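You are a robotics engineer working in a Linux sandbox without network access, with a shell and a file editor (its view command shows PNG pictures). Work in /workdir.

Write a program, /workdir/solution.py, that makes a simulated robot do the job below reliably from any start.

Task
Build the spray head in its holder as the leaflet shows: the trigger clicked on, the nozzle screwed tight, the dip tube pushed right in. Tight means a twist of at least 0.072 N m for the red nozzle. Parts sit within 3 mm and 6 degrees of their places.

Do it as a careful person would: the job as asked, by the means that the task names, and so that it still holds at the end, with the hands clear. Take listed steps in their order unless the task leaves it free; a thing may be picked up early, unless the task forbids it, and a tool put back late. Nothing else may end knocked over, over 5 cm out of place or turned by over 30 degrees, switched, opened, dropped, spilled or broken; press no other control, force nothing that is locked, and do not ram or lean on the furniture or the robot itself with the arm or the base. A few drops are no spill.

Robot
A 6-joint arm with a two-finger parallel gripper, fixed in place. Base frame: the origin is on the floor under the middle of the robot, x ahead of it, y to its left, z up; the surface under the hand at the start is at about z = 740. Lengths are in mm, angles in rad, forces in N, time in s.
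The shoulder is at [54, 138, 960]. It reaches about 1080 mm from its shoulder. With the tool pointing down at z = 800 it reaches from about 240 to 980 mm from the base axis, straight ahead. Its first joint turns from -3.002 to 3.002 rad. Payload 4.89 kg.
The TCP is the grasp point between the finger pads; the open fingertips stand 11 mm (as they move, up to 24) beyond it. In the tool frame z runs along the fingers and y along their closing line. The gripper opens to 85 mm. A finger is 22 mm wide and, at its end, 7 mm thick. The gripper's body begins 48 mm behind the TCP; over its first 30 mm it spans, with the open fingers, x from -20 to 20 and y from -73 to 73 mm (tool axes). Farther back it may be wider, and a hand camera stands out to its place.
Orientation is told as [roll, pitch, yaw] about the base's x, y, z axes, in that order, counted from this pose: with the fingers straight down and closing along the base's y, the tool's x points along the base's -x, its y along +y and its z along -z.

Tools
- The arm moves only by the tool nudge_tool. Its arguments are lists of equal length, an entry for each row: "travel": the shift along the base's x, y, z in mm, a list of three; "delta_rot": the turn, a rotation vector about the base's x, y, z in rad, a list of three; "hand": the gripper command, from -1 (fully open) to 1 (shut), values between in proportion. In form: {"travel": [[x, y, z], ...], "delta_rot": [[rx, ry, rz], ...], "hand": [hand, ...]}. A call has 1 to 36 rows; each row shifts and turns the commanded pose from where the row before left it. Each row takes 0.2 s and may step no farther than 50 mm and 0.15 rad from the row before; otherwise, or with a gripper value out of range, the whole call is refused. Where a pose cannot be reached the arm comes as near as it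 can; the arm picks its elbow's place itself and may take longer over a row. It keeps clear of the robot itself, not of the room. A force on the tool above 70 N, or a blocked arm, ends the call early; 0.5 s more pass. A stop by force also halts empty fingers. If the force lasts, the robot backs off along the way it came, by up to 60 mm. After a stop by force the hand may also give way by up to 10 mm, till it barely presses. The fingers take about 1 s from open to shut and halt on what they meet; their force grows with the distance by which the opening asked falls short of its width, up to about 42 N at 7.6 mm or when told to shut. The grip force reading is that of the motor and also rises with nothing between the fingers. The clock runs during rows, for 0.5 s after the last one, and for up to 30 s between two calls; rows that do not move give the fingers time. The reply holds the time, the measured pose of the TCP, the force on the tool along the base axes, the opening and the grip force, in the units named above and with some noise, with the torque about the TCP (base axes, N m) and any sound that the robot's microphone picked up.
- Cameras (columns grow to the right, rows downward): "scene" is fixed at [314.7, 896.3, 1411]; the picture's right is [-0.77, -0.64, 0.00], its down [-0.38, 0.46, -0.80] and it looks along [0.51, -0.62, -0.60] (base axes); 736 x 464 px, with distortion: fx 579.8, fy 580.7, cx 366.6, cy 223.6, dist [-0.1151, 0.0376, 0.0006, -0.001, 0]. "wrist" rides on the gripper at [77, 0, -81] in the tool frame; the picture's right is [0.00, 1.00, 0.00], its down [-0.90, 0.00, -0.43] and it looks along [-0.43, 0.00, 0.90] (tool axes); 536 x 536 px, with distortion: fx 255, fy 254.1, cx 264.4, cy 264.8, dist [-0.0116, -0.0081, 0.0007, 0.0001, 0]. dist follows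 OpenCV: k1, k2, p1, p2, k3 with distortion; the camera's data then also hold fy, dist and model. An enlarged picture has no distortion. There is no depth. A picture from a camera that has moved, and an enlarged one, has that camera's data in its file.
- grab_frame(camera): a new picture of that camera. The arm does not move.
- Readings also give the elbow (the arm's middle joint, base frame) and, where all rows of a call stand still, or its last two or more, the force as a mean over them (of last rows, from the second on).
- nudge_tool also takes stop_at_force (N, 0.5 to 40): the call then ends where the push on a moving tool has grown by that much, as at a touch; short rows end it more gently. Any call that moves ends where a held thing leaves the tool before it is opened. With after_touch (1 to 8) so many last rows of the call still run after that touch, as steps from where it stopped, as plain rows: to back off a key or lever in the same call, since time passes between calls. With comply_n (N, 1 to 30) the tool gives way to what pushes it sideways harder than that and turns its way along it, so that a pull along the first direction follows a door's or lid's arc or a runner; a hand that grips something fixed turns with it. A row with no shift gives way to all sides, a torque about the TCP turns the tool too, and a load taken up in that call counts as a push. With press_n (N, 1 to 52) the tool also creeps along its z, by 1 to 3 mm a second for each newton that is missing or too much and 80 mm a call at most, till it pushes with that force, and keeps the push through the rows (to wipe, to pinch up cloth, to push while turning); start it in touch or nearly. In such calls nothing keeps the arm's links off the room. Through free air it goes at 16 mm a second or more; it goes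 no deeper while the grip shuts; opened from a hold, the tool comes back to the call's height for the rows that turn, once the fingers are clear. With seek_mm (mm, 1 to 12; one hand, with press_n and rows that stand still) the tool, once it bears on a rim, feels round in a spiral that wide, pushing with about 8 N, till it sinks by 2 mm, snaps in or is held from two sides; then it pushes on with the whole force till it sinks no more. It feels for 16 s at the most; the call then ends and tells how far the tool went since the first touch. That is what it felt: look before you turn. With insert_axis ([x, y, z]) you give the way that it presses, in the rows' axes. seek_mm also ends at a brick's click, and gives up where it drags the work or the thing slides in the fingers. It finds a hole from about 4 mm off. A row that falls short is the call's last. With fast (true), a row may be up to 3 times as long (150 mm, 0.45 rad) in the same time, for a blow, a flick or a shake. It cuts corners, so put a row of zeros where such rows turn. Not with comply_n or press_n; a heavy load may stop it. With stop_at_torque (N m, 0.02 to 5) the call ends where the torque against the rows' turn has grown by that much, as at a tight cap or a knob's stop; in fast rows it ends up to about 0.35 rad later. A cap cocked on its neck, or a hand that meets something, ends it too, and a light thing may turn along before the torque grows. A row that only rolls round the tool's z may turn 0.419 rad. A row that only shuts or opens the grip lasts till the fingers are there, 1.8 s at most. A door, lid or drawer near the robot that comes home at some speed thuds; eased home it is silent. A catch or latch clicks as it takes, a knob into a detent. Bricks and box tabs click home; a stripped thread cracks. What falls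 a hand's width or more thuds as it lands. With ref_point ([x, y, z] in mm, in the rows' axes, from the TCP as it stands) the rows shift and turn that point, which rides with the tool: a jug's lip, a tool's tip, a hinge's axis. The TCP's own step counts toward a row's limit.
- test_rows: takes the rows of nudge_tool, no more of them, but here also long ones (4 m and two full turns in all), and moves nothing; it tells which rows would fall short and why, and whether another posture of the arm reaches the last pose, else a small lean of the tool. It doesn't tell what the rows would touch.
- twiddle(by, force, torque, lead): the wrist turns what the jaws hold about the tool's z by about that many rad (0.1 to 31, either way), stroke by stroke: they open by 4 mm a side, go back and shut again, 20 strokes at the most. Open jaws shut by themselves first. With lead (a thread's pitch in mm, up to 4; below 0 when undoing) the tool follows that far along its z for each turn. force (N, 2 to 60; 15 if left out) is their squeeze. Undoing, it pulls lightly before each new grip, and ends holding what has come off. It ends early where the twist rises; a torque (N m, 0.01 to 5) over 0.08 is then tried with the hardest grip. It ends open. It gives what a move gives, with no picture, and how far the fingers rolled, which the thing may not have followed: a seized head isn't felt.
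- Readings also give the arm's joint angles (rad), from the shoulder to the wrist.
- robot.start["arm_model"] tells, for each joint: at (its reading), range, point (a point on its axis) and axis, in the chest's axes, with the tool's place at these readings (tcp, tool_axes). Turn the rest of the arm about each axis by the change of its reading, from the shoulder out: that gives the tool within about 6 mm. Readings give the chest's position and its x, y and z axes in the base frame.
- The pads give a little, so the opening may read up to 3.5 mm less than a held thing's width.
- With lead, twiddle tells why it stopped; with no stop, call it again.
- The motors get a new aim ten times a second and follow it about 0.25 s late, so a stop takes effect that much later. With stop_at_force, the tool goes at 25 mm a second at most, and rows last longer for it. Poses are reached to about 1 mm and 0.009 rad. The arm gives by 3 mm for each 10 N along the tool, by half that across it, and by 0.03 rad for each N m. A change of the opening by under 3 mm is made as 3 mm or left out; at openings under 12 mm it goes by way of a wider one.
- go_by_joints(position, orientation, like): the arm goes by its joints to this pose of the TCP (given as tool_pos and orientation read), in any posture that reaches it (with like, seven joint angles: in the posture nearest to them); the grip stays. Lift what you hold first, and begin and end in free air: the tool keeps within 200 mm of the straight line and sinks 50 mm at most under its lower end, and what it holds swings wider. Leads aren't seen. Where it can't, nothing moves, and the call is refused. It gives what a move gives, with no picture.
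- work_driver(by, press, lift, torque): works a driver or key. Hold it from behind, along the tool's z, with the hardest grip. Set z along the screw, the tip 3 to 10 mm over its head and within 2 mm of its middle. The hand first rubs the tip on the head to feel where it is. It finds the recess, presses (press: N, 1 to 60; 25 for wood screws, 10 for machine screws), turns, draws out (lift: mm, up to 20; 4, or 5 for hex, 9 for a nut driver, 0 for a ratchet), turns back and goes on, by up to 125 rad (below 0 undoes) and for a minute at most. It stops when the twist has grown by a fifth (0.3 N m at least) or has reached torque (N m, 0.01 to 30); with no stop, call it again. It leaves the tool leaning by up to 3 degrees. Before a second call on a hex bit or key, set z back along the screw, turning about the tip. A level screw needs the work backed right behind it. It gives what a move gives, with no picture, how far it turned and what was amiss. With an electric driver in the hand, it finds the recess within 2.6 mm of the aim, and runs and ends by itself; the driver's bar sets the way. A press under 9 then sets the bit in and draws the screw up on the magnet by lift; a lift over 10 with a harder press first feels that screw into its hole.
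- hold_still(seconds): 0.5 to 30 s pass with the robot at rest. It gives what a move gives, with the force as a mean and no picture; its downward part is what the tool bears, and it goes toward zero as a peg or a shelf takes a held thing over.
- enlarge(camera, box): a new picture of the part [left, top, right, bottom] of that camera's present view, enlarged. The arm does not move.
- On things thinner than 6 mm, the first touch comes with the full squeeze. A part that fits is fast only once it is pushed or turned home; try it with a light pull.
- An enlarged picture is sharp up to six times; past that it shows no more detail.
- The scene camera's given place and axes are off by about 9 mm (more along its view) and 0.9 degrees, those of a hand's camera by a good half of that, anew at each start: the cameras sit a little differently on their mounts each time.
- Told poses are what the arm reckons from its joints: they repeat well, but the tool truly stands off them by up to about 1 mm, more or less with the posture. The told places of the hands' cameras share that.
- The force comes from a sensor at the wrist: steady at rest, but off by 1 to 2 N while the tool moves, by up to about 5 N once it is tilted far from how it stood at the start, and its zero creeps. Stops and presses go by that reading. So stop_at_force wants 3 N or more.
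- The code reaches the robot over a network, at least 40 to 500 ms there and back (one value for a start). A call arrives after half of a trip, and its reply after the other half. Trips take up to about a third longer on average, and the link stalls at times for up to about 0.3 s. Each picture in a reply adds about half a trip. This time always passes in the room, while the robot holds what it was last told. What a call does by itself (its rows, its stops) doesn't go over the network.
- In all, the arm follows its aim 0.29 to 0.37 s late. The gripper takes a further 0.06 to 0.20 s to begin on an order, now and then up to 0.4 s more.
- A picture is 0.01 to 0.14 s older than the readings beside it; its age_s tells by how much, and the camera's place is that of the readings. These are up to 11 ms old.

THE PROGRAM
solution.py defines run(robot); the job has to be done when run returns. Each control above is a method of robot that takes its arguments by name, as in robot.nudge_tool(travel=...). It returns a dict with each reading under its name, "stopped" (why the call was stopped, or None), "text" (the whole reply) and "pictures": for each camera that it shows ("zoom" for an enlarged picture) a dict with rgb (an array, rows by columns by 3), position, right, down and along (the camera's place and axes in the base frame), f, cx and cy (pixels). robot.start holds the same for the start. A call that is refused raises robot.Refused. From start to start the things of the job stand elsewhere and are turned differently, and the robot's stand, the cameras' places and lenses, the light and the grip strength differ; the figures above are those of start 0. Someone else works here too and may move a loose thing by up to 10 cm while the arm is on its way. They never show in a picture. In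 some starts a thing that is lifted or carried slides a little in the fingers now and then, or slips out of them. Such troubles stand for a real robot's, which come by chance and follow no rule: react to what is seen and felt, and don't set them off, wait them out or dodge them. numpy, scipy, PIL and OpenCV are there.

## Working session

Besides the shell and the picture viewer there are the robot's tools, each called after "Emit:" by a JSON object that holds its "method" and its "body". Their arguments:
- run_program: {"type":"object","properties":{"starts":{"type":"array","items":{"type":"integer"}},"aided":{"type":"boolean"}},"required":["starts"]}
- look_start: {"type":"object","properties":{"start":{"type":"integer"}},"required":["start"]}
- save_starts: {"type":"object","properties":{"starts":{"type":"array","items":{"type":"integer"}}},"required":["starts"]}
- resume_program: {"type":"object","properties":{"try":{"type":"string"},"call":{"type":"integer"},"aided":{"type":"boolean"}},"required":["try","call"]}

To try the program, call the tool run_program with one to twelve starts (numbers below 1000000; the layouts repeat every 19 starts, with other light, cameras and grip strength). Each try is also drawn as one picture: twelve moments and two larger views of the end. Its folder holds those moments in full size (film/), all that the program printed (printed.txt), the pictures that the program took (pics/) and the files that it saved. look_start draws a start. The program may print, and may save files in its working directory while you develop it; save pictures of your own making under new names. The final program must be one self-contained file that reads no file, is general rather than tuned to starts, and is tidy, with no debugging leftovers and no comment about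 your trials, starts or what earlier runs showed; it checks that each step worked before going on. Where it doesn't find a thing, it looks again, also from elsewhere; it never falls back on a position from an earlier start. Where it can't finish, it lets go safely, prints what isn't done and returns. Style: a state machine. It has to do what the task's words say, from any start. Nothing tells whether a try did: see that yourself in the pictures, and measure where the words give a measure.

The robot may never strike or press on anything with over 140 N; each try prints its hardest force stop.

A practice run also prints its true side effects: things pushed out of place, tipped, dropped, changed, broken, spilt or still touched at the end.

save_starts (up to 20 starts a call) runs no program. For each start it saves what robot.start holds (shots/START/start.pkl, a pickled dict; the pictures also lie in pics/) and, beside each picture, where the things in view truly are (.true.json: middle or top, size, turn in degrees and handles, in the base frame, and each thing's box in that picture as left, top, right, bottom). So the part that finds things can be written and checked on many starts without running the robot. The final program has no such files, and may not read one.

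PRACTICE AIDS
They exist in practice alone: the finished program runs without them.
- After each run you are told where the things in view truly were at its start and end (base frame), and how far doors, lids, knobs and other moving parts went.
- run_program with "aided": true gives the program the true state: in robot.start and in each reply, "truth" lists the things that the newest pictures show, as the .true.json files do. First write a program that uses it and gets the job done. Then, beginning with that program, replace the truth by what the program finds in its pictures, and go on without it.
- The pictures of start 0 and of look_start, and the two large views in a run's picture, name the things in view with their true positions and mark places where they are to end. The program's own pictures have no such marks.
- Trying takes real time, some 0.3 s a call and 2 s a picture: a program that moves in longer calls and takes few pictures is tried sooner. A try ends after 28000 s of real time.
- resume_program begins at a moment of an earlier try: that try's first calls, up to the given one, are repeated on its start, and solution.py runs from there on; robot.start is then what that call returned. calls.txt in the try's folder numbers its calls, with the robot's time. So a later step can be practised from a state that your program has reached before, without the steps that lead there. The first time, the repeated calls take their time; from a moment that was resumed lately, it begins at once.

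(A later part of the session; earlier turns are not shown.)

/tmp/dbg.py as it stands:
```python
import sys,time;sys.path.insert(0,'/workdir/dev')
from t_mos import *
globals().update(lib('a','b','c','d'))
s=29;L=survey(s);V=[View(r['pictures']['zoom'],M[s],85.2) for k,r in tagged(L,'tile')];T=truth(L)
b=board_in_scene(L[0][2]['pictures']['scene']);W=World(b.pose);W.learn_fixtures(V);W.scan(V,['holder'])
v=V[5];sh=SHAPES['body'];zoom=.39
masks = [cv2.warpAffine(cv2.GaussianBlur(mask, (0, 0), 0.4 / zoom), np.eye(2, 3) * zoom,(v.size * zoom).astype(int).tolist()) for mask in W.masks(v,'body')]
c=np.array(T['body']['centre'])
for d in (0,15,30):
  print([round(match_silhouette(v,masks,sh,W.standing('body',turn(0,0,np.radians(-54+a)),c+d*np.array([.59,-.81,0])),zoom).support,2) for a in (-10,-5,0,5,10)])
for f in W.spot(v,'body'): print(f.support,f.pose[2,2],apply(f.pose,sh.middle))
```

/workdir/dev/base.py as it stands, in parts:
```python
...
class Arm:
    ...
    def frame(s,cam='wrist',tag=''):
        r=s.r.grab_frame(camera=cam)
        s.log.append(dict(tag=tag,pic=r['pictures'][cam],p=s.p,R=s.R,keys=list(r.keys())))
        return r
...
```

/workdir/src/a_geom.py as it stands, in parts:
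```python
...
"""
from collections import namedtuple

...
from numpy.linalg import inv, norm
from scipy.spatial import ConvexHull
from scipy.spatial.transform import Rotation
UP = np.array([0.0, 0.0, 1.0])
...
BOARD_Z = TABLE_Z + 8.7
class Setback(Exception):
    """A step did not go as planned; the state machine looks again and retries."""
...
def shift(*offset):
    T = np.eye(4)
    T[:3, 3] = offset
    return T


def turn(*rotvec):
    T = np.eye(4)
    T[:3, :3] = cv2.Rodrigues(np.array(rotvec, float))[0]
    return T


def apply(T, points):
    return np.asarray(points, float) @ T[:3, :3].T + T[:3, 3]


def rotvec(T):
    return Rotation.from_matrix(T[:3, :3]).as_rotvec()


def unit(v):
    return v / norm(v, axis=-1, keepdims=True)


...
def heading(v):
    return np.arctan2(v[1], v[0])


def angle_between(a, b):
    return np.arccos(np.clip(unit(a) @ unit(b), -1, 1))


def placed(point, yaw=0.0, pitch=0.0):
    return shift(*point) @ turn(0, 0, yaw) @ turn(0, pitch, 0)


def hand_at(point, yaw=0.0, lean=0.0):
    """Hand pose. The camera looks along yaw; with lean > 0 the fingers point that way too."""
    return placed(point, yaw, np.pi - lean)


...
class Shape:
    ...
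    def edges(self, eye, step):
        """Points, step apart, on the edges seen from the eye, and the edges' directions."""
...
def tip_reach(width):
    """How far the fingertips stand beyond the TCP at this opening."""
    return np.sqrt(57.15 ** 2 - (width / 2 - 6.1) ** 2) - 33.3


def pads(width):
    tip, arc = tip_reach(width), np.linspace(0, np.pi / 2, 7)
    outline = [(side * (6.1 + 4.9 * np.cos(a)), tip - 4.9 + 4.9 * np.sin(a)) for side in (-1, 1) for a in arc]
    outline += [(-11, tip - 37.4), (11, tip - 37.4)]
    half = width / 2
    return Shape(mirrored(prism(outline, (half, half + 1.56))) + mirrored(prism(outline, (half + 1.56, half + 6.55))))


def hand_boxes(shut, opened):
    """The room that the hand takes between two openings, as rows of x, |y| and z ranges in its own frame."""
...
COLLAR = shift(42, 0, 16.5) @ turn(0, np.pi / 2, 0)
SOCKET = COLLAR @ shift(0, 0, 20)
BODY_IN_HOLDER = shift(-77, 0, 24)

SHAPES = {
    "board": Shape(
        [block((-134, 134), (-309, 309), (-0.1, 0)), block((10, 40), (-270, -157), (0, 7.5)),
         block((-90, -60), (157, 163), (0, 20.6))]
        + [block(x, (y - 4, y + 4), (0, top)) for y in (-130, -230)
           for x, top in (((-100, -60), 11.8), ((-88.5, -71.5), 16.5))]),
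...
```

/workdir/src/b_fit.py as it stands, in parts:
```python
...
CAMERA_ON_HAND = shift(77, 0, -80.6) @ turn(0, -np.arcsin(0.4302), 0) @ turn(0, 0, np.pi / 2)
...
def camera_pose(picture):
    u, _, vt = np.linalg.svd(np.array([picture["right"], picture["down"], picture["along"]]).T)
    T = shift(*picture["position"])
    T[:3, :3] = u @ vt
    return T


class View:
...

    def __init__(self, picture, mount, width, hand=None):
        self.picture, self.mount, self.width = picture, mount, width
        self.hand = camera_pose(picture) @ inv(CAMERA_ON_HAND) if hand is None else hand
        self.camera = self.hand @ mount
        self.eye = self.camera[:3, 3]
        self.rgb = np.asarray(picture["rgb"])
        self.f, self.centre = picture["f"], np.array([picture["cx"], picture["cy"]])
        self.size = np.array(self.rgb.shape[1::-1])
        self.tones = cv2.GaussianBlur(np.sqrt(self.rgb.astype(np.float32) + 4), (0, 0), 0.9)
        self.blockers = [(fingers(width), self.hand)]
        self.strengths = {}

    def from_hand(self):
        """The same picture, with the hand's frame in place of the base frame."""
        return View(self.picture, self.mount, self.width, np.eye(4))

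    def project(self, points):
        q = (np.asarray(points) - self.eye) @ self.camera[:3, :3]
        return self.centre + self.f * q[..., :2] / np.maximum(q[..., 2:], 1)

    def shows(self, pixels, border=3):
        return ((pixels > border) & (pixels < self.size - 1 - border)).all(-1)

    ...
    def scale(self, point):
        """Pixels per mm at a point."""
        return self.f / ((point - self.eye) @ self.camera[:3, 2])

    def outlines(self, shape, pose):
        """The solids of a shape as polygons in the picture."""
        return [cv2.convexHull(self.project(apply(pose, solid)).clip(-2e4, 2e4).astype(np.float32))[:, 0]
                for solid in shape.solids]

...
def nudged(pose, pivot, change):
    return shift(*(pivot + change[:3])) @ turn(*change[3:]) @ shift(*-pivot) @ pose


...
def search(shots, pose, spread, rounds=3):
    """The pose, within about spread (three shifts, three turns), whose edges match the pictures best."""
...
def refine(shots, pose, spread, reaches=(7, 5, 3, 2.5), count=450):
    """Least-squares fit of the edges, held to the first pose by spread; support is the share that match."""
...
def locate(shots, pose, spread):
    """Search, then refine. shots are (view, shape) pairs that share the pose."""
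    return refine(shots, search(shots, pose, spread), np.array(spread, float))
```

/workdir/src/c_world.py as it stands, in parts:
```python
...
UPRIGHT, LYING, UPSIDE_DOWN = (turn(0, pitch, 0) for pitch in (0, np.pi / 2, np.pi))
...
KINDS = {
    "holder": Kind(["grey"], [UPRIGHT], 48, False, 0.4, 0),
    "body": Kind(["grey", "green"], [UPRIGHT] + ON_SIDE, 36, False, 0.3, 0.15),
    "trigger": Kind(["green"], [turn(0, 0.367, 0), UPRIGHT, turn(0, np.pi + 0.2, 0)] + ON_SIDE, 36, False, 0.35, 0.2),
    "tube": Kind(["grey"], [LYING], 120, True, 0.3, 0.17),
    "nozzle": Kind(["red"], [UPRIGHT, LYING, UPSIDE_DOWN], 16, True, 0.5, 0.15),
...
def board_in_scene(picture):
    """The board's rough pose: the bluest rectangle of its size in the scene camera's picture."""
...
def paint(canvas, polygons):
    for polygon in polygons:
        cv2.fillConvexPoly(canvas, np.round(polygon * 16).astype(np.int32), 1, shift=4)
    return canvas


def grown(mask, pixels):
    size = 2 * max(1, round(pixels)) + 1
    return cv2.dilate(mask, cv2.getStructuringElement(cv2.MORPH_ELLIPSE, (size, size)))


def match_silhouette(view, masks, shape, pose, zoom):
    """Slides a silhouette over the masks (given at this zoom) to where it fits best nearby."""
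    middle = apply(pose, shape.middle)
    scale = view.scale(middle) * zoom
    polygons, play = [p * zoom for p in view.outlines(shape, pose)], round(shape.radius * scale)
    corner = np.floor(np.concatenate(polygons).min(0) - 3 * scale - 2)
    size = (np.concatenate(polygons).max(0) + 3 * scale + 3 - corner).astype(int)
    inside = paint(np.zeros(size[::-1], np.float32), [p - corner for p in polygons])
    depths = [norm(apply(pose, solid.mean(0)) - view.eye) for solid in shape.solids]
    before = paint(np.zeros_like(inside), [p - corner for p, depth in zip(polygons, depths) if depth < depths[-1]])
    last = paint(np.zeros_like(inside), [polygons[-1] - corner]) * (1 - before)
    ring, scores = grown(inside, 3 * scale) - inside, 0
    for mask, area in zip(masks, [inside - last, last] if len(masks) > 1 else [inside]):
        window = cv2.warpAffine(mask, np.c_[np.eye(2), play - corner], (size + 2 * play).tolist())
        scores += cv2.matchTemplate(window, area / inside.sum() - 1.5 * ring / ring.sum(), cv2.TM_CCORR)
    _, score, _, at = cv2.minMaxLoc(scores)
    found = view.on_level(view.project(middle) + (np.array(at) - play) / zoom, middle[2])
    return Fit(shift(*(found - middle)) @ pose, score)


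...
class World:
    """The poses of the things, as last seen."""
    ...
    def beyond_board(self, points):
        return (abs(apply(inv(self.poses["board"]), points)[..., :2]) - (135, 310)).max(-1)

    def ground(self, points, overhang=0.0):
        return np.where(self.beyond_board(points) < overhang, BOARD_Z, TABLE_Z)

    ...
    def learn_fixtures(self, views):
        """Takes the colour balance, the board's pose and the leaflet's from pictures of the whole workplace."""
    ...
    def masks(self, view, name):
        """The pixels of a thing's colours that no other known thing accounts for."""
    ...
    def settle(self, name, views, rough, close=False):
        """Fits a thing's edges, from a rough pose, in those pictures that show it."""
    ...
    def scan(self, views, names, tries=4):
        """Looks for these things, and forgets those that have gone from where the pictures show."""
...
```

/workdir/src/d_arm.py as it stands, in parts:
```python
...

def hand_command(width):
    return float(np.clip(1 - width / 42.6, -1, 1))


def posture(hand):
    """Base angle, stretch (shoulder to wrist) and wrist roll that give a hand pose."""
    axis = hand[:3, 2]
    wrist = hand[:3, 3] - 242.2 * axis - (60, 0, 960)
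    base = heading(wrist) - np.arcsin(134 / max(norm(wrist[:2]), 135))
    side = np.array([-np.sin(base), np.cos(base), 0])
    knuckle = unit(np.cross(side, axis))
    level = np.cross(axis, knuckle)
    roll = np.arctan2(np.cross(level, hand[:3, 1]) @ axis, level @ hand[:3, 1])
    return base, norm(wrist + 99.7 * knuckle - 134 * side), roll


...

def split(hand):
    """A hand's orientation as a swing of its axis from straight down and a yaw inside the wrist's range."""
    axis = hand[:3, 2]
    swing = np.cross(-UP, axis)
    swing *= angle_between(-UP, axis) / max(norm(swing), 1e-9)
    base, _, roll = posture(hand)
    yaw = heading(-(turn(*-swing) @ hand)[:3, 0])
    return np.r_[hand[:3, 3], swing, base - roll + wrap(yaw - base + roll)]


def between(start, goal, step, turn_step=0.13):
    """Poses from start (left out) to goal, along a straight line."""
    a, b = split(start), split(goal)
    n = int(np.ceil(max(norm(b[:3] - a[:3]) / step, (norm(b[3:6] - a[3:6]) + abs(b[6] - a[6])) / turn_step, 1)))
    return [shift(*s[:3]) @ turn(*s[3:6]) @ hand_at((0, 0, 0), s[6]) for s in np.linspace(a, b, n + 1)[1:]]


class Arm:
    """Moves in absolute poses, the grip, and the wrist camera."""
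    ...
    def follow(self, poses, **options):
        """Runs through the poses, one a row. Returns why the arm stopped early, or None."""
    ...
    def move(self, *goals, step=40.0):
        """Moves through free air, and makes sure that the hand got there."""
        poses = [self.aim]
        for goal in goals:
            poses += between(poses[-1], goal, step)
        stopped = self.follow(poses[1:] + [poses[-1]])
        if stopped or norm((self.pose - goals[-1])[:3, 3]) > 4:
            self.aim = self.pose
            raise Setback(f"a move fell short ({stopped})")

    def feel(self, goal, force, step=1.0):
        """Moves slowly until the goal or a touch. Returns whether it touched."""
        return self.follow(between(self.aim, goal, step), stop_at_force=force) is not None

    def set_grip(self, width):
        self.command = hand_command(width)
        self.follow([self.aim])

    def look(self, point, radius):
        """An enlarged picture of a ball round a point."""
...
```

```bash
cd /workdir && python3 - <<'E'
s=open('src/c_world.py').read()
s=s.replace('''    corner = np.floor(np.concatenate(polygons).min(0) - 3 * scale - 2)
    size = (np.concatenate(polygons).max(0) + 3 * scale + 3 - corner).astype(int)
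''','''    gap, rim = play / 20, play / 20 + 3 * scale
    corner = np.floor(np.concatenate(polygons).min(0) - rim - 2)
    size = (np.concatenate(polygons).max(0) + rim + 3 - corner).astype(int)
''').replace("grown(inside, 3 * scale) - inside, 0","grown(inside, rim) - grown(inside, gap), 0").replace("2 * max(1, round(pixels)) + 1","2 * round(pixels) + 1")
open('src/c_world.py','w').write(s)
E
python3 /tmp/dbg.py; export OMP_NUM_THREADS=1 OPENBLAS_NUM_THREADS=1; (python3 dev/t_spot.py 19 20 21 22 23 24 25 26 27 28 > /tmp/a.txt 2>&1 & python3 dev/t_spot.py 29 30 31 32 33 34 35 36 37 > /tmp/b.txt 2>&1; wait); cat /tmp/a.txt /tmp/b.txt | tr '|' '\n' | grep -E '!!|NONE|y-?1[0-9][0-9]'; cat /tmp/a.txt /tmp/b.txt | cut -d'|' -f1,3,9
```

```text
[0.63, 0.86, 0.93, 0.87, 0.68]
[0.62, 0.84, 0.93, 0.87, 0.64]
[0.62, 0.84, 0.94, 0.85, 0.61]
0.42203909158706665 1.0 [649.53060711 557.50816956 784.7       ]
0.87779700756073 1.0 [664.92457167 534.99972453 784.7       ]
0.5391992926597595 6.123233995736765e-17 [650.14882491 528.6035347  765.15      ]
0.5918474793434143 6.123233995736765e-17 [682.21535204 548.8558506  765.15      ]
 tube 0.93 e1,-6!! y0 
 trigger 0.95 e3,-5!! y2 
 tube 0.96 e3,-9!! y-0 
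 tube 0.96 e2,-10!! y-0 
 tube 0.91 e4,-4!! y0 
 tube 0.91 e2,-6!! y1 
 trigger 0.81 e6,7!! y-3 
 tube 0.91 e3,10!! y0 
19 L4 B1 | body 0.87 e1,-0 y0 c0.83 fp0.36 | spring 1.00 e2,-0 c0.60 fp0.26  14s
20 L2 B1 | body 0.88 e1,-0 y-0 c0.88 | spring 0.92 e1,-0 c0.83 fp0.35  11s
21 L5 B2 | body 0.89 e2,-0 y0 c0.87 | spring 0.97 e3,-0 c0.82  11s
22 L4 B2 | body 0.81 e2,-0 y0 c0.87 fp0.37 | spring 0.90 e2,-0 c0.55 fp0.43  13s
23 L5 B2 | body 0.90 e2,-0 y0 c0.88 | spring 0.97 e2,-0 c0.92 fp0.32  11s
24 L1 B1 | body 0.78 e1,-0 y-0 c0.77 fp0.38 | spring 0.97 e1,-0 c0.71 fp0.35  15s
25 L3 B1 | body 0.83 e1,-0 y0 c0.84 fp0.38 | spring 0.70 e1,-1 c0.91 fp0.36  12s
26 L4 B1 | body 0.88 e1,-0 y-0 c0.86 fp0.40 | spring 0.96 e1,-0 c0.82 fp0.29  10s
27 L3 B2 | body 0.76 e1,-0 y0 c0.93 | spring 0.87 e1,-0 c0.86 fp0.35  11s
28 L3 B1 | body 0.91 e1,-0 y1 c0.87 | spring 0.91 e1,-0 c0.40 fp0.40  9s
29 L3 B1 | body 0.79 e1,-0 y0 c0.88 | spring 0.83 e5,-2 c0.52 fp0.43  15s
30 L3 B1 | body 0.85 e0,-0 y0 c0.88 | spring 0.94 e2,-0 c0.90 fp0.29  13s
31 L4 B1 | body 0.89 e2,-0 y0 c0.82 fp0.35 | spring 0.97 e1,-0 c0.69 fp0.26  10s
32 L3 B0 | body 0.84 e0,-0 y0 c0.83 | spring 1.00 e1,-0 c0.72 fp0.33  12s
33 L6 B2 | body 0.90 e3,-0 y0 c0.92 | spring 0.93 e3,-0 c0.43 fp0.35  10s
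34 L2 B3 | body 0.86 e3,-0 y-0 c0.85 | spring 0.88 e1,-2 c0.65 fp0.51  11s
35 L2 B1 | body 0.84 e1,-0 y-0 c0.92 fp0.35 | spring 1.00 e2,-0 c0.63 fp0.39  12s
36 L6 B3 | body 0.87 e3,-0 y-1 c0.86 | spring 0.91 e3,-0 c0.62 fp0.38  11s
37 L2 B1 | body 0.81 e1,-0 y-0 c0.90 | spring 1.00 e2,-0 c0.76 fp0.35  11s
```

```bash
cd /workdir && python3 - <<'E'
s=open('src/d_arm.py').read()
a=s.index('def posture(hand):');b=s.index('def split(hand):')
s=s[:a]+'''Posture = namedtuple("Posture", "base stretch roll sideways joints")


def posture(hand):
    """Base angle, shoulder-to-wrist distance, wrist roll, sideways lean and wrist joint places for a hand pose."""
    axis = hand[:3, 2]
    wrist = hand[:3, 3] - 242.2 * axis
    base = heading(wrist - SHOULDER) - np.arcsin(134 / max(norm((wrist - SHOULDER)[:2]), 135))
    side = np.array([-np.sin(base), np.cos(base), 0])
    knuckle = unit(np.cross(side, axis))
    level = np.cross(axis, knuckle)
    roll = np.arctan2(np.cross(level, hand[:3, 1]) @ axis, level @ hand[:3, 1])
    joints = wrist + np.cumsum([0 * side, 99.7 * knuckle, -67 * side, -67 * side], 0)
    return Posture(base, norm(joints[-1] - SHOULDER), roll, axis @ side, joints)


def reachable(hand):
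    arm = posture(hand)
    return 300 < arm.stretch < 809 and abs(arm.roll) < 2.95 and abs(arm.sideways) < 0.8 and hand[2, 2] < -0.6


'''+s[b:]
s=s.replace("def hand_command","SHOULDER = np.array([60.0, 0.0, 960.0])\n\n\ndef hand_command",1).replace("base, _, roll = posture(hand)","base, _, roll, *_ = posture(hand)")
s=s.replace('''        poses = [self.aim]
        for goal in goals:
            poses += between(poses[-1], goal, step)
        stopped = self.follow(poses[1:] + [poses[-1]])
''','''        poses = [self.aim]
        for goal in goals:
            upright = norm((goal - poses[-1])[:2, 3]) < 2
            poses += between(poses[-1], goal, min(step, 15) if upright else step) + [goal]
        stopped = self.follow(poses[1:])
''')
open('src/d_arm.py','w').write(s)
s=open('src/a_geom.py').read()
s=s.replace("SOCKET = COLLAR @ shift(0, 0, 20)\nBODY_IN_HOLDER = shift(-77, 0, 24)\n","")
open('src/a_geom.py','w').write(s)
E
cat > src/e_plan.py <<'E'


# ---------------------------------------------------------------- grasps and free room

# hand: its pose in the part's frame; fits: whether the part can be built in while held like this.
Grasp = namedtuple("Grasp", "hand width fits")
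Hold = namedtuple("Hold", "merit pose grasp opening")
SPINS = np.arange(24) * np.pi / 12


def pinches(tip, width, lean=0.0, spin=0.0, fits=False):
    """The two grasps (camera on either side) whose fingertips meet round a point of the part."""
    hand = turn(0, 0, spin) @ hand_at(tip, 0, lean) @ shift(0, 0, -tip_reach(width))
    return [Grasp(hand @ turn(0, 0, side), width, fits) for side in (0, np.pi)]


def round_grasps(radius, length, depth):
    """From above, slanted (to stand it up or lay it down) and across."""
    return (pinches((0, 0, length - depth), 2 * radius, fits=True)[:1]
            + pinches((radius - 7.2, 0, 7.5), 2 * radius, np.pi / 4)
            + pinches((radius - 7.2, 0, length - 7.5), 2 * radius, 3 * np.pi / 4)
            + pinches((min(radius - 1.5, 5), 0, length / 2), 2 * radius, np.pi / 2))


GRASPS = {
    "body": [grasp for lean in (0, 0.35, -0.35) for grasp in pinches((-3, 0, 20), 24, lean, fits=True)]
    + [grasp for lean in (0.4, 0.8) for spin in SPINS[::2] for grasp in pinches((0, 0, 52), 15, lean, spin)],
    "spring": round_grasps(5.6, 13.6, 6),
    "piston": round_grasps(7.6, 18, 5),
    "trigger": [grasp for lean in (0, 0.18, 0.367) for grasp in pinches((-8, 0, 4), 23.2, lean, fits=True)]
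    + [grasp for x in (17, 27) for grasp in pinches((x, 0, 9), 15, 0.18)],
    "pin": round_grasps(4, 20, 6),
    "nozzle": round_grasps(10.5, 22, 13),
    "tube": [grasp for along in (58, 52, 65, 25, 38, 80, 95, 110)
             for grasp in pinches((3, 0, along), 6, np.pi / 2, fits=50 < along < 67)],
}


def likenesses(name, pose):
    """The poses in which a part looks the same."""
    if not KINDS[name].is_round:
        return [pose]
    axis = pose[:3, 2]
    level = placed(pose[:3, 3], heading(axis), angle_between(axis, UP))
    ends = [level]
    if name in ("spring", "pin"):
        ends.append(level @ shift(*2 * SHAPES[name].middle) @ turn(np.pi, 0, 0))
    return [end @ turn(0, 0, spin) for end in ends for spin in (SPINS if abs(axis[2]) > 0.7 else [0])]


def raised(pose, height):
    return shift(0, 0, height) @ pose


class Space:
    """The free room between the known things, leaving out the one that is to be handled."""

    def __init__(self, world, without=None):
        self.world = world
        self.points = np.concatenate([apply(pose, SHAPES[name].skin[(name == "board") * SHAPES[name].skin[:, 2] >= 0])
                                      for name, pose in world.poses.items() if name != without])

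    def over_ground(self, hand, boxes):
        corners = boxes[:, list(product((0, 1), (2, 3), (4, 5)))].reshape(-1, 3)
        corners = apply(hand, np.r_[corners, corners * (1, -1, 1)])
        return (corners[:, 2] - self.world.ground(corners, 2)).min()

    def gap(self, hand, boxes):
        """How near the hand and the wrist come to the things, up to 15 mm."""
        local = apply(inv(hand), self.points)
        local[:, 1] = abs(local[:, 1])
        low, high = boxes[:, ::2], boxes[:, 1::2]
        local = local[((local > low.min(0) - 15) & (local < high.max(0) + 15)).all(1)][:, None]
        gap = norm(np.maximum(low - local, local - high).clip(0), axis=2).min(initial=15)
        joints = posture(hand).joints
        tall = self.points[self.points[:, 2] > joints[:, 2].min() - 80]
        return min(gap, norm(tall[:, None] - joints, axis=2).min(initial=80) - 65, joints[:, 2].min() - 65 - BOARD_Z)

    def best_hold(self, poses, grasp, least=2.0):
        """The pose at which the hand has most room for this grasp and can come straight down to it, or None."""
        best = None
        for pose in poses:
            hand = pose @ grasp.hand
            if not (reachable(hand) and reachable(raised(hand, 30))):
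                continue
            arm = posture(hand)
            ease = -0.5 * abs(arm.roll) - 3 * angle_between(hand[:3, 2], -UP) - max(0, arm.stretch - 790) / 10
            for spare in (9, 5.5):
                opening = max(grasp.width + spare, 13)
                boxes, room = hand_boxes(grasp.width, opening), min(spare, 7)
                if self.over_ground(hand, boxes) < -0.7:
                    continue
                for height in (0, 6, 15, 30, 55):
                    if room >= least and (best is None or room + ease > best.merit):
                        room = min(room, self.gap(raised(hand, height), boxes))
                if room >= least and (best is None or room + ease > best.merit):
                    best = Hold(room + ease, pose, grasp, opening)
        return best

    def route(self, start, goal, boxes):
        """Waypoints that go up, across and down, as low as is clear."""
        far = norm((goal - start)[:2, 3]) > 40
        for level in np.arange(min(start[2, 3], goal[2, 3]), 1100, 12):
            ends = [raised(pose, max(0, level - pose[2, 3])) for pose in (start, goal)]
            for middle in ([], [self.detour(*ends)]):
                way = [ends[0]] + middle + [ends[1]]
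                poses = [ends[0]] + [pose for a, b in zip(way, way[1:]) for pose in between(a, b, 15)]
                if all(posture(pose).stretch < 813 and self.over_ground(pose, boxes) > (35 if far else 8)
                       for pose in poses) and all(self.gap(pose, boxes) > 9 for pose in poses):
                    return [pose for pose, before in zip(way + [goal], [start] + way) if not np.allclose(pose, before)]
        raise Setback("there is no clear way")

    @staticmethod
    def detour(start, goal):
        """A pose half way, drawn toward the robot."""
        poses = [start] + between(start, goal, 15)
        middle = poses[len(poses) // 2]
        return shift(*unit((SHOULDER - middle[:3, 3]) * (1, 1, 0)) * 90) @ middle

    def viewpoint(self, point, height, back, left, boxes):
        """A hand pose from which the camera sees a point; it backs toward the robot as far as need be."""
        yaw = heading(point - SHOULDER) - 0.15
        for more, lean in product(range(0, 300, 15), (0, 0.15, 0.3, 0.45, 0.6)):
            hand = hand_at((0, 0, 0), yaw, lean)
            eye = apply(placed((*point[:2], BOARD_Z), yaw), (-back - more, left, height))
            hand[:3, 3] = eye - apply(hand, CAMERA_ON_HAND[:3, 3])
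            across, down, along = apply(inv(hand @ CAMERA_ON_HAND), point)
            if (-0.62 < down / along < 0.05 and abs(across) < 0.55 * along and reachable(hand)
                    and self.over_ground(hand, boxes) > 40 and self.gap(hand, boxes) > 14):
                return hand
        raise Setback("there is no place to look from")

    def free_spots(self, near, count=4):
        """Places on the board with room round them, within easy reach."""
        spots = apply(self.world.poses["board"], [(x, y, 0) for x in range(-90, 91, 15) for y in range(-260, 261, 15)])
        room = cKDTree(self.points[self.points[:, 2] > BOARD_Z + 1, :2]).query(spots[:, :2])[0]
        merit = np.minimum(room, 85) - 0.05 * norm(spots - near, axis=1) - 0.5 * (norm(spots[:, :2], axis=1) - 800).clip(0)
        chosen = []
        for spot in spots[np.argsort(-merit)]:
            if len(chosen) < count and all(norm(spot - other) > 50 for other in chosen):
                chosen.append(spot)
        return chosen

    def has_room_for(self, name, pose):
        points = apply(pose, SHAPES[name].skin[::5])
        things = cKDTree(self.points[self.points[:, 2] > BOARD_Z + 1, :2])
        return things.query(points[:, :2])[0].min() > 12 and self.world.beyond_board(points).max() < -5
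E
sed -i 's/^from collections import namedtuple/from collections import namedtuple\nfrom itertools import product/; s/^from scipy.spatial import ConvexHull/from scipy.spatial import ConvexHull, cKDTree/' src/a_geom.py
cat > src/f_job.py <<'E'


# ---------------------------------------------------------------- the job

# seat: the part's final pose on its base; clear and loose: how far out along the seat's z it
# stands free of the base, and where the fingers let go of it.
Step = namedtuple("Step", "part base seat clear loose")
STEPS = [
    Step("body", "holder", shift(-77, 0, 24), 10, 0),
    Step("spring", "body", shift(24, 0, 18.8), 25.2, 19),
    Step("piston", "body", shift(24, 0, 32.4), 11.6, 0.3),
    Step("trigger", "body", shift(11.5, 0, 44.3), 27.7, 0),
    Step("pin", "body", shift(0, 0, 54), 18, 5.2),
    Step("nozzle", "body", shift(0, 0, 58), 14, 6),
    Step("tube", "body", COLLAR @ shift(0, 0, 8.4), 13.6, 0),
]
OPEN = 85.0


class Job:
    """The state machine: each state is a method that returns the next one."""

    def __init__(self, robot):
        self.arm = Arm(robot)
        self.world = World(board_in_scene(robot.start["pictures"]["scene"]).pose)
        self.built = []
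        self.held = None
        self.hold = self.place = None
        self.setbacks = 0

    def run(self):
        state = self.calibrate
        while state:
            dbg('STATE', state.__name__, self.step.part if self.step else '')  #DBG
            try:
                state = state()
            except Setback as setback:
                dbg('SETBACK', setback)  #DBG
                return

    @property
    def step(self):
        return STEPS[len(self.built)] if len(self.built) < len(STEPS) else None

    @property
    def seat(self):
        return self.world.poses[self.step.base] @ self.step.seat

    @property
    def loose_things(self):
        return [name for name in KINDS if name not in self.built and (name != "holder" or not self.built)]

    # ---- moving and looking

    def boxes(self):
        boxes = hand_boxes(self.arm.width, self.arm.width)
        if self.held is not None:
            corners = apply(self.held, SHAPES[self.step.part].corners)
            (left, _, back), (right, _, front) = corners.min(0), corners.max(0)
            boxes = np.r_[boxes, [(left, right, 0, abs(corners[:, 1]).max(), back, front)]]
        return boxes

    def travel(self, goal, without=None):
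        self.arm.move(*Space(self.world, without).route(self.arm.aim, goal, self.boxes()) or [goal])

    def look_at(self, point, radius, height, back=0, left=0):
        self.travel(Space(self.world).viewpoint(point, height, back, left, self.boxes()))
        return self.arm.look(point, radius)

    def outline(self, view, name):
        """A picture, with everything but this thing marked as standing in the way."""
        view = copy(view)
        point = self.world.middle(name) if name in self.world.poses else self.arm.pose[:3, 3]
        view.blockers = view.blockers + [(SHAPES[other], pose) for other, pose in self.world.poses.items()
                                         if other in KINDS and other != name and norm(self.world.middle(other) - point) < 150]
        if self.held is not None and name != self.step.part:
            view.blockers.append((SHAPES[self.step.part], view.hand @ self.held))
        return view, SHAPES[name]

    def study(self, name):
        """Looks at a thing from three sides, and updates its pose and those of its neighbours."""
        world, shape = self.world, SHAPES[name]
        point = world.middle(name)
        wide = self.look_at(point, shape.radius + 90, 250)
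        for other in self.loose_things:
            if other in world.poses and wide.shows(wide.project(world.middle(other))):
                world.recheck(wide, other)
        if name not in world.poses:
            raise Setback(f"the {name} is no longer where it was")
        point, radius = world.middle(name), shape.radius + 8
        views = [self.arm.look(point, radius)] + [self.look_at(point, radius, 220, 70, left) for left in (95, -95)]
        rough = sorted(world.spot(views[0], name), key=lambda fit: -fit.support)
        rough = [fit.pose for fit in rough if norm(apply(fit.pose, shape.middle) - point) < 20][:6]
        fits = [world.settle(name, views, pose, close=True) for pose in rough + [world.poses[name]]]
        dbg('study', name, [(round(f.support, 2), round(f.pose[2, 2], 2)) for f in fits])  #DBG
        best = max(fits, key=lambda fit: fit.support)
        if best.support < 0.55:
            world.mirages.append((name, point))
            del world.poses[name]
            raise Setback(f"what looked like the {name} is something else")
        dbg('  free fit', pp(best.pose))  #DBG
        world.poses[name] = world.levelled(name, views, best.pose)
        dbg('  levelled', pp(world.poses[name]), 'middle', world.middle(name), tr(name))  #DBG
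        dov(name, views, [(shape, world.poses[name])])  #DBG

    def confirm(self, view, name):
        """Corrects a thing's place on its level from one close picture; it must not have moved far."""
        pose = self.world.poses[name]
        fit = locate([self.outline(view, name)], pose, (2, 2, 0, 0, 0, 0.02))
        dbg('confirm', name, round(fit.support, 2), (fit.pose - pose)[:3, 3], rotvec(fit.pose @ inv(pose))[2])  #DBG
        dov('confirm' + name, [view], [(SHAPES[name], fit.pose)])  #DBG
        if fit.support < 0.45:
            raise Setback(f"the {name} has moved")
        self.world.shift_group([name] + (["holder"] + self.built if name in self.built else []), fit.pose @ inv(pose))

    def check_in_hand(self, view):
        """Measures how the part sits between the pads."""
        name = self.step.part
        seen, shape = self.outline(view, name)
        seen = seen.in_frame(view.hand)
        fit = locate([(seen, shape)], self.held, (3, 0.3, 3, 0.01, 0.12, 0.02))
        dbg('in hand', name, round(fit.support, 2), (fit.pose - self.held)[:3, 3], rotvec(fit.pose @ inv(self.held)))  #DBG
        tight = refine([(seen, shape)], self.held, np.array((3, 0.3, 0, 0.01, 0.0, 0.02)))  #DBG
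        dbg('   tight', round(tight.support, 2), (tight.pose - self.held)[:3, 3], rotvec(tight.pose @ inv(self.held)))  #DBG
        dov('hand' + name, [seen], [(shape, fit.pose)])  #DBG
        if fit.support < 0.4:
            raise Setback(f"the {name} has slid in the fingers")
        self.held = tight.pose

    def line_up(self, wanted, point, radius, measure):
        """Brings the hand to the pose that wanted() gives, by pictures in which measure() is applied."""
        for _ in range(3):
            view = self.arm.look(point, radius)
            measure(view)
            error = wanted() @ inv(view.hand)
            miss = apply(error, view.hand[:3, 3]) - view.hand[:3, 3]
            dbg('line up', miss, rotvec(error))  #DBG
            self.arm.move(error @ self.arm.aim)
            if norm(miss[:2]) < 0.6 and norm(rotvec(error)) < 0.02:
                break

    # ---- states

    def calibrate(self):
        """Finds where the camera truly sits on the hand, from pictures of the pads."""
        shots = []
        for width in (70, 30):
            self.arm.set_grip(width)
            view = self.arm.look(apply(self.arm.pose, (5, 0, 5)), width / 2 + 22)
            view = view.in_frame(view.hand)
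            view.blockers = []
            shots.append((view, pads(self.arm.width)))
        self.arm.set_grip(OPEN)
        rough = search(shots, np.eye(4), (14, 12, 16, 0, 0, 0), 4)
        fit = refine(shots, rough, np.array((10, 10, 10, 0.03, 0.03, 0.03)), (9, 7, 5, 3, 2.5, 2.5))
        dbg('calibration', fit.support)  #DBG
        if fit.support < 0.7:
            raise Setback("the pads do not show clearly")
        self.arm.mount = inv(fit.pose) @ self.arm.mount
        return self.survey

    def survey(self):
        board = self.world.poses["board"]
        tiles = [(-100, -240), (-100, 0), (-100, 240), (90, 240), (90, 0), (90, -240)]
        views = [self.look_at(apply(board, (x, y, 0)), 150, 320, 30) for x, y in tiles]
        self.world.learn_fixtures(views)
        self.world.scan(views, self.loose_things)
        return self.find

    def find(self):
        if not self.built:
            self.study("holder")
        self.study(self.step.part)
        return self.plan

    def plan(self):
        step, space = self.step, Space(self.world, self.step.part)
        poses = likenesses(step.part, self.world.poses[step.part])
        holds = sorted(filter(None, (space.best_hold(poses, grasp) for grasp in GRASPS[step.part])),
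                       key=lambda hold: -hold.merit)
        seats = [raised(pose, 1.5) for pose in likenesses(step.part, self.seat @ shift(0, 0, step.loose))
                 if pose[:3, 2] @ self.seat[:3, 2] > 0.9]
        pairs = [(hold, space.best_hold(seats, hold.grasp, 1.0)) for hold in holds if hold.grasp.fits]
        pairs = [(hold.merit + place.merit, k) for k, (hold, place) in enumerate(pairs) if place], pairs
        if pairs[0]:
            self.hold, self.place = pairs[1][max(pairs[0])[1]]
            dbg('plan', self.hold.merit, self.hold.opening, pp(self.hold.pose @ self.hold.grasp.hand), self.place.merit, pp(self.place.pose @ self.place.grasp.hand))  #DBG
            return self.pick
        raise Setback("no grasp")

    def pick(self):
        name, arm, hold = self.step.part, self.arm, self.hold
        self.world.poses[name] = hold.pose
        grip = lambda: self.world.poses[name] @ hold.grasp.hand
        hover = min(45, 12 + apply(hold.pose, SHAPES[name].corners)[:, 2].max() - apply(grip(), (0, 0, 24))[2])
        arm.set_grip(hold.opening + 10)
        self.travel(raised(grip(), hover), name)
        self.line_up(lambda: raised(grip(), hover), self.world.middle(name), SHAPES[name].radius + 8,
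                     lambda view: self.confirm(view, name))
        arm.set_grip(hold.opening)
        extra = max(0, 1 - Space(self.world).over_ground(grip(), hand_boxes(hold.grasp.width, hold.opening)))
        if arm.feel(raised(arm.aim, extra - hover), 6, 3):
            raise Setback(f"the fingers met something on the way down to the {name}")
        arm.set_grip(0)
        dbg('gripped', arm.width, arm.reading['grip_force'], arm.force, arm.reading['ft_torque'])  #DBG
        self.held = inv(raised(grip(), extra)) @ self.world.poses.pop(name)
        arm.move(raised(arm.aim, 25))
        dbg('lifted', arm.width, arm.force)  #DBG
        if not -4 < arm.width - hold.grasp.width < 1.5:
            raise Setback(f"the {name} is not between the fingers")
        return self.carry

    def carry(self):
        step, arm = self.step, self.arm
        seat = inv(self.seat) @ raised(self.place.pose, -1.5) @ shift(0, 0, -step.loose)
        lift = 14 if step.part == "tube" else 4
        above = lambda: raised(self.seat @ seat @ shift(0, 0, step.clear + 3), lift) @ inv(self.held)
        self.travel(above())

        def measure(view):
            self.confirm(view, step.base)
            self.check_in_hand(view)

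        self.line_up(above, apply(self.seat, (0, 0, step.clear)), 45 if step.part in ("body", "tube", "trigger") else 30, measure)
        arm.move(raised(arm.aim, -lift))
        return self.fit

    def fit(self):
        return experiment(self)
E
cat >> src/c_world.py <<'E'

    def recheck(self, view, name):
        """Makes sure that a thing is still in its place, or looks for it in the same picture."""
        pose, shape = self.poses[name], SHAPES[name]
        zoom = min(1, 2 / view.scale(self.middle(name)))
        inside = paint(np.zeros(view.size[::-1], np.float32), view.outlines(shape, pose))
        if (sum(self.masks(view, name)) * inside).sum() < 0.9 * KINDS[name].score * inside.sum() \
                or self.settle(name, [view], pose).support < 0.55:
            self.scan([view], [name])

    def levelled(self, name, views, pose):
        """A pose, put exactly into the stance that it is close to."""
        for stance in KINDS[name].stances if name not in ("trigger", "tube") else []:
            if KINDS[name].is_round:
                target = unit(pose[:3, 2] * (1, 1, 0)) if stance is LYING else stance[:3, 2]
                now = pose[:3, 2]
            else:
                target, now = UP, pose[:3, :3] @ stance[2, :3]
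            if angle_between(now, target) < 0.08:
                pose = nudged(pose, apply(pose, SHAPES[name].middle), np.r_[0, 0, 0, np.cross(now, target)])
                return refine([(view, SHAPES[name]) for view in views], pose, np.array((2, 2, 2, 0, 0, 0.05))).pose
        return pose

    def shift_group(self, names, move):
        for name in set(names):
            self.poses[name] = move @ self.poses[name]
E
python3 - <<'E'
s=open('/workdir/src/b_fit.py').read()
a=s.index('    def from_hand(self):');b=s.index('    def project(self')
s=s[:a]+'''    def in_frame(self, frame):
        """The same picture, with this frame in place of the base frame."""
        view, back = copy(self), inv(frame)
        view.hand, view.camera, view.eye = back @ self.hand, back @ self.camera, apply(back, self.eye)
        view.blockers = [(shape, back @ pose) for shape, pose in self.blockers]
        return view

'''+s[b:]
s=s.replace('''    def __init__(self, picture, mount, width, hand=None):
        self.picture, self.mount, self.width = picture, mount, width
        self.hand = camera_pose(picture) @ inv(CAMERA_ON_HAND) if hand is None else hand
''','''    def __init__(self, picture, mount, width):
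        self.hand = camera_pose(picture) @ inv(CAMERA_ON_HAND)
''')
open('/workdir/src/b_fit.py','w').write(s)
s=open('/workdir/src/c_world.py').read()
s=s.replace("        zoom = min(1, 2 / view.scale(self.middle(name)))\n","")
open('/workdir/src/c_world.py','w').write(s)
E
sed -i 's/^from itertools import product/from copy import copy\nfrom itertools import product/' src/a_geom.py
cat > dev/dbg.py <<'E'


# ---- development helpers
import pickle as _pickle, time as _time, os as _os
np.set_printoptions(precision=2, suppress=True, linewidth=170)
_G = dict(n=0, truth={}, robot=None, k=0)
def dbg(*a):
    print(f"[{_G['n']}]", *[round(float(x), 3) if isinstance(x, (float, np.floating)) else x for x in a])
def pp(T):
    return f"{T[:3,3]} x->{np.degrees(heading(T[:3,0])):.1f} z{np.array2string(T[:3,2],precision=3)}"
def tr(name):
    t = _G['truth'].get(name)
    return '' if t is None else f"TRUE {t['centre']} yaw {t['yaw']} tilt {t['tilt']}"
def dov(tag, views, items):
    ims = []
    for v in views:
        im = np.ascontiguousarray(v.rgb).copy()
        for shape, pose in items:
            for u, w in v.edges(shape, pose, 300)[1]:
                im[int(round(w)), int(round(u))] = (255, 255, 0)
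        ims.append(im)
    _G['k'] += 1
    cv2.imwrite(f"ov{_G['k']:03d}_{_G['n']}_{tag}.jpg", np.hstack(ims)[..., ::-1], [1, 92])
class _Rec:
    def __init__(s, robot):
        s._r = robot; s.start = robot.start; s.Refused = robot.Refused; s.log = [('start', {}, s._plain(robot.start))]
    def _plain(s, r):
        d = {k: v for k, v in r.items() if k != 'pictures'}
        d['pictures'] = {c: dict(p) for c, p in r['pictures'].items()}
        for t in r.get('truth') or []: _G['truth'][t['name'].split()[-1]] = t
        return d
    def __getattr__(s, name):
        def call(**k):
            r = getattr(s._r, name)(**k); _G['n'] += 1
            s.log.append((name, k, s._plain(r)))
            if r.get('stopped'): dbg('  stopped:', r['stopped'])
            for line in r['text'].splitlines():
                if 'sound' in line or 'hear' in line: dbg('  TEXT', line)
            return r
        return call
    def save(s):
        _pickle.dump(s.log, open('log.pkl', 'wb'))
E
cat > dev/x1.py <<'E'

def experiment(self):
    step, arm = self.step, self.arm
    start = arm.aim.copy(); axis = self.seat[:3, 2]
    def at(out): return shift(*(axis * (out - step.clear - 3))) @ start
    def rep(tag):
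        out = (arm.pose - start)[:3, 3] @ axis + step.clear + 3
        dbg(tag, 'out', out, 'aim', (arm.aim - start)[:3, 3] @ axis + step.clear + 3, 'F', arm.force, 'T', arm.reading['ft_torque'], 'w', arm.width)
    rep('begin')
    lo = {'body': -3, 'spring': step.loose, 'piston': -1, 'trigger': -4, 'pin': step.loose, 'nozzle': -2, 'tube': -5}[step.part]
    touched = arm.feel(at(lo), 4, 1.0); rep(f'touch {touched}')
    dov('touch', [arm.look(apply(self.seat, (0, 0, step.clear)), 40)], [])
    if step.part in ('trigger', 'tube'):
        for k in range(14):
            arm.follow([shift(*(-axis * 0.8)) @ arm.aim]); rep('push')
            if abs(arm.force @ axis) > 28: break
        print(arm.reading['text'])
        arm.follow([shift(*(axis * abs(arm.force @ axis) * (0.3 if step.part != 'tube' else .15))) @ arm.aim]); rep('eased')
    if step.part == 'nozzle':
        for k in range(2):
            arm.reading = arm.robot.twiddle(by=25, force=15, torque=0.09, lead=2); arm.aim = arm.pose
            print(arm.reading['text']); rep('twiddled')
            if arm.reading['stopped']: break
        arm.command = hand_command(arm.width)
    arm.set_grip(self.place.opening)
    self.held = None
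    self.world.poses[step.part] = self.seat
    self.built.append(step.part)
    arm.move(raised(arm.aim, 45))
    arm.set_grip(OPEN)
    P = self.world.middle(step.part)
    views = [self.look_at(P, SHAPES[step.part].radius + 10, 240, b, l) for b, l in ((0, 0), (70, 95), (70, -95))]
    if step.part != 'body':
        b = locate([self.outline(v, 'body') for v in views], self.world.poses['body'], (2, 2, 2, .01, .01, .03))
        dbg('body now', b.support, pp(inv(self.world.poses['holder']) @ b.pose))
        self.world.poses['body'] = b.pose
    f = locate([self.outline(v, step.part) for v in views], self.world.poses[step.part], (3, 3, 8, .03, .03, .03))
    dbg('AFTER', step.part, f.support, pp(inv(self.world.poses[step.base]) @ f.pose), tr(step.part), tr('body'))
    dov('after' + step.part, views, [(SHAPES[step.part], f.pose)])
    if step.part != 'spring': self.world.poses[step.part] = f.pose
    return self.find if self.step else None


def run(robot):
    robot = _Rec(robot)
    try:
        Job(robot).run()
    finally:
        robot.save()
E
cat src/*.py dev/dbg.py dev/x1.py > solution.py && python3 -c "import solution" && wc -l src/*
```

```text
  221 src/a_geom.py
  162 src/b_fit.py
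  240 src/c_world.py
  115 src/d_arm.py
  147 src/e_plan.py
  229 src/f_job.py
 1114 total
```

Emit:
{"method": "run_program", "body": {"starts": [6], "aided": true}}

```text
start 6: the program ran to its end; ended at 118 s after 76 calls; force stops 0; side effects: sh spring is still touched; picture: runs/009_start6/film.png
truly, at the start (base frame, mm): spray head holder middle [634.0, 350.0, 772.0], turned 36.0 degrees; pump body middle [639.0, 610.0, 785.0], turned 179.0 degrees; steel spring middle [610.0, 44.0, 756.0], turned 6.0 degrees; blue piston middle [741.0, 159.0, 761.0], turned -18.0 degrees; orange swirl pin middle [602.0, 115.0, 759.0], turned -53.0 degrees; white dip tube middle [541.0, 182.0, 754.0], turned -172.0 degrees; green trigger middle [529.0, 554.0, 757.0], turned 81.0 degrees; red nozzle middle [672.0, 70.0, 760.0], turned 20.0 degrees; blue work board middle [613.0, 321.0, 755.0], turned -90.0 degrees; leaflet middle [891.0, 269.0, 873.0], turned -84.0 degrees
truly, at the end (base frame, mm): spray head holder middle [634.0, 350.0, 772.0], turned 36.0 degrees; pump body middle [594.0, 321.0, 813.0], turned 36.0 degrees; steel spring middle [590.0, 321.0, 849.0], turned 7.0 degrees; blue piston middle [741.0, 159.0, 761.0], turned -18.0 degrees; orange swirl pin middle [602.0, 115.0, 759.0], turned -53.0 degrees; white dip tube middle [541.0, 182.0, 754.0], turned -172.0 degrees; green trigger middle [529.0, 554.0, 757.0], turned 81.0 degrees; red nozzle middle [672.0, 70.0, 760.0], turned 20.0 degrees; blue work board middle [613.0, 321.0, 755.0], turned -90.0 degrees; leaflet middle [891.0, 269.0, 873.0], turned -84.0 degrees
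78.9 z[-0.001  0.     1.   ]
[31]   levelled [662.94 609.86 749.5 ] x->179.0 z[-0.  0.  1.] middle [637.95 610.31 785.5 ] TRUE [639.0, 610.0, 785.0] yaw 179.0 tilt 0
[31] STATE plan body
[31] plan 5.754 33 [665.94 609.81 793.05] x->-1.0 z[ 0. -0. -1.] 6.844 [568.57 304.16 818.09] x->-144.3 z[ 0. -0. -1.]
[31] STATE pick body
[34] confirm body 0.85 [-0.7   0.05 -0.  ] 0.0
[34] line up [0.1  0.03 0.37] [ 0. -0.  0.]
[38] gripped 23.9 36.0 [ 0.  -0.3  0.8] [0.05, -0.01, 0.0]
[39] lifted 23.9 [ 0.2  0.1 -0.4]
[39] STATE carry body
[41] confirm holder 0.87 [0.61 0.39 0.  ] -0.001
[41] in hand body 0.77 [ 1.29  0.28 -1.07] [-0.01  0.09 -0.01]
[41]    tight 0.75 [-0.05  0.05 -0.  ] [-0. -0. -0.]
[41] line up [1.34 0.83 0.08] [ 0. -0. -0.]
[43] confirm holder 0.87 [-0.24 -0.07  0.  ] 0.001
[43] in hand body 0.71 [ 1.09  0.38 -0.89] [-0.01  0.07 -0.  ]
[43]    tight 0.76 [-0.07  0.06 -0.  ] [-0. -0.  0.]
[43] line up [-0.32 -0.28  0.19] [-0.01 -0.    0.  ]
[45] STATE fit body
[45] begin out 12.538 aim 13.0 F [0.2 0.1 0.2] T [0.01, 0.05, 0.01] w 23.9
[46]   stopped: stopped in row 4: the force on the tool changed by as much as was asked; the commanded pose now lies on the row's line, as far along as the tool got
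[46] touch True out 11.138 aim 11.138 F [ 0.2 -0.1  0.6] T [0.06, 0.04, -0.01] w 23.9
[56] AFTER body 0.427 [-78.86  -0.87  27.51] x->0.6 z[0.048 0.028 0.998] TRUE [594.0, 321.0, 813.0] yaw 36.0 tilt 8 TRUE [594.0, 321.0, 813.0] yaw 36.0 tilt 8
[56] STATE find spring
[63] study spring [(np.float64(0.59), np.float64(-0.08)), (np.float64(0.6), np.float64(0.03)), (np.float64(0.77), np.float64(1.0)), (np.float64(0.75), np.float64(1.0))]
[63]   free fit [609.69  45.34 749.68] x->-1.6 z[ 0.036 -0.054  0.998]
[63]   levelled [610.   45.2 749.4] x->-1.6 z[ 0. -0.  1.] middle [610.   45.2 756.2] TRUE [610.0, 44.0, 756.0] yaw 6.0 tilt 0
[63] STATE plan spring
[63] plan 6.757 20.2 [610.    45.19 780.85] x->-161.5 z[-0.  0. -1.] 2.724 [591.29 322.09 846.04] x->-159.5 z[-0.023 -0.05  -0.998]
[63] STATE pick spring
[66] confirm spring 0.64 [ 0.35  0.27 -0.  ] -0.013
[66] line up [ 1.89 -0.56  0.04] [-0.   -0.   -0.01]
[68] confirm spring 0.72 [-0.28  0.25  0.  ] 0.007
[68] line up [-0.35  0.9  -0.1 ] [ 0.01 -0.    0.  ]
[70] confirm spring 0.64 [ 0.22 -0.35 -0.  ] 0.02
[70] line up [-0.04 -0.09  0.1 ] [0.   0.01 0.02]
[74] gripped 12.1 37.3 [-0.4  0.5  0.4] [-0.05, -0.05, 0.0]
[75] lifted 12.1 [-0.1  0.  -0.7]
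[75] STATE carry spring
[76] SETBACK a move fell short (None)
```

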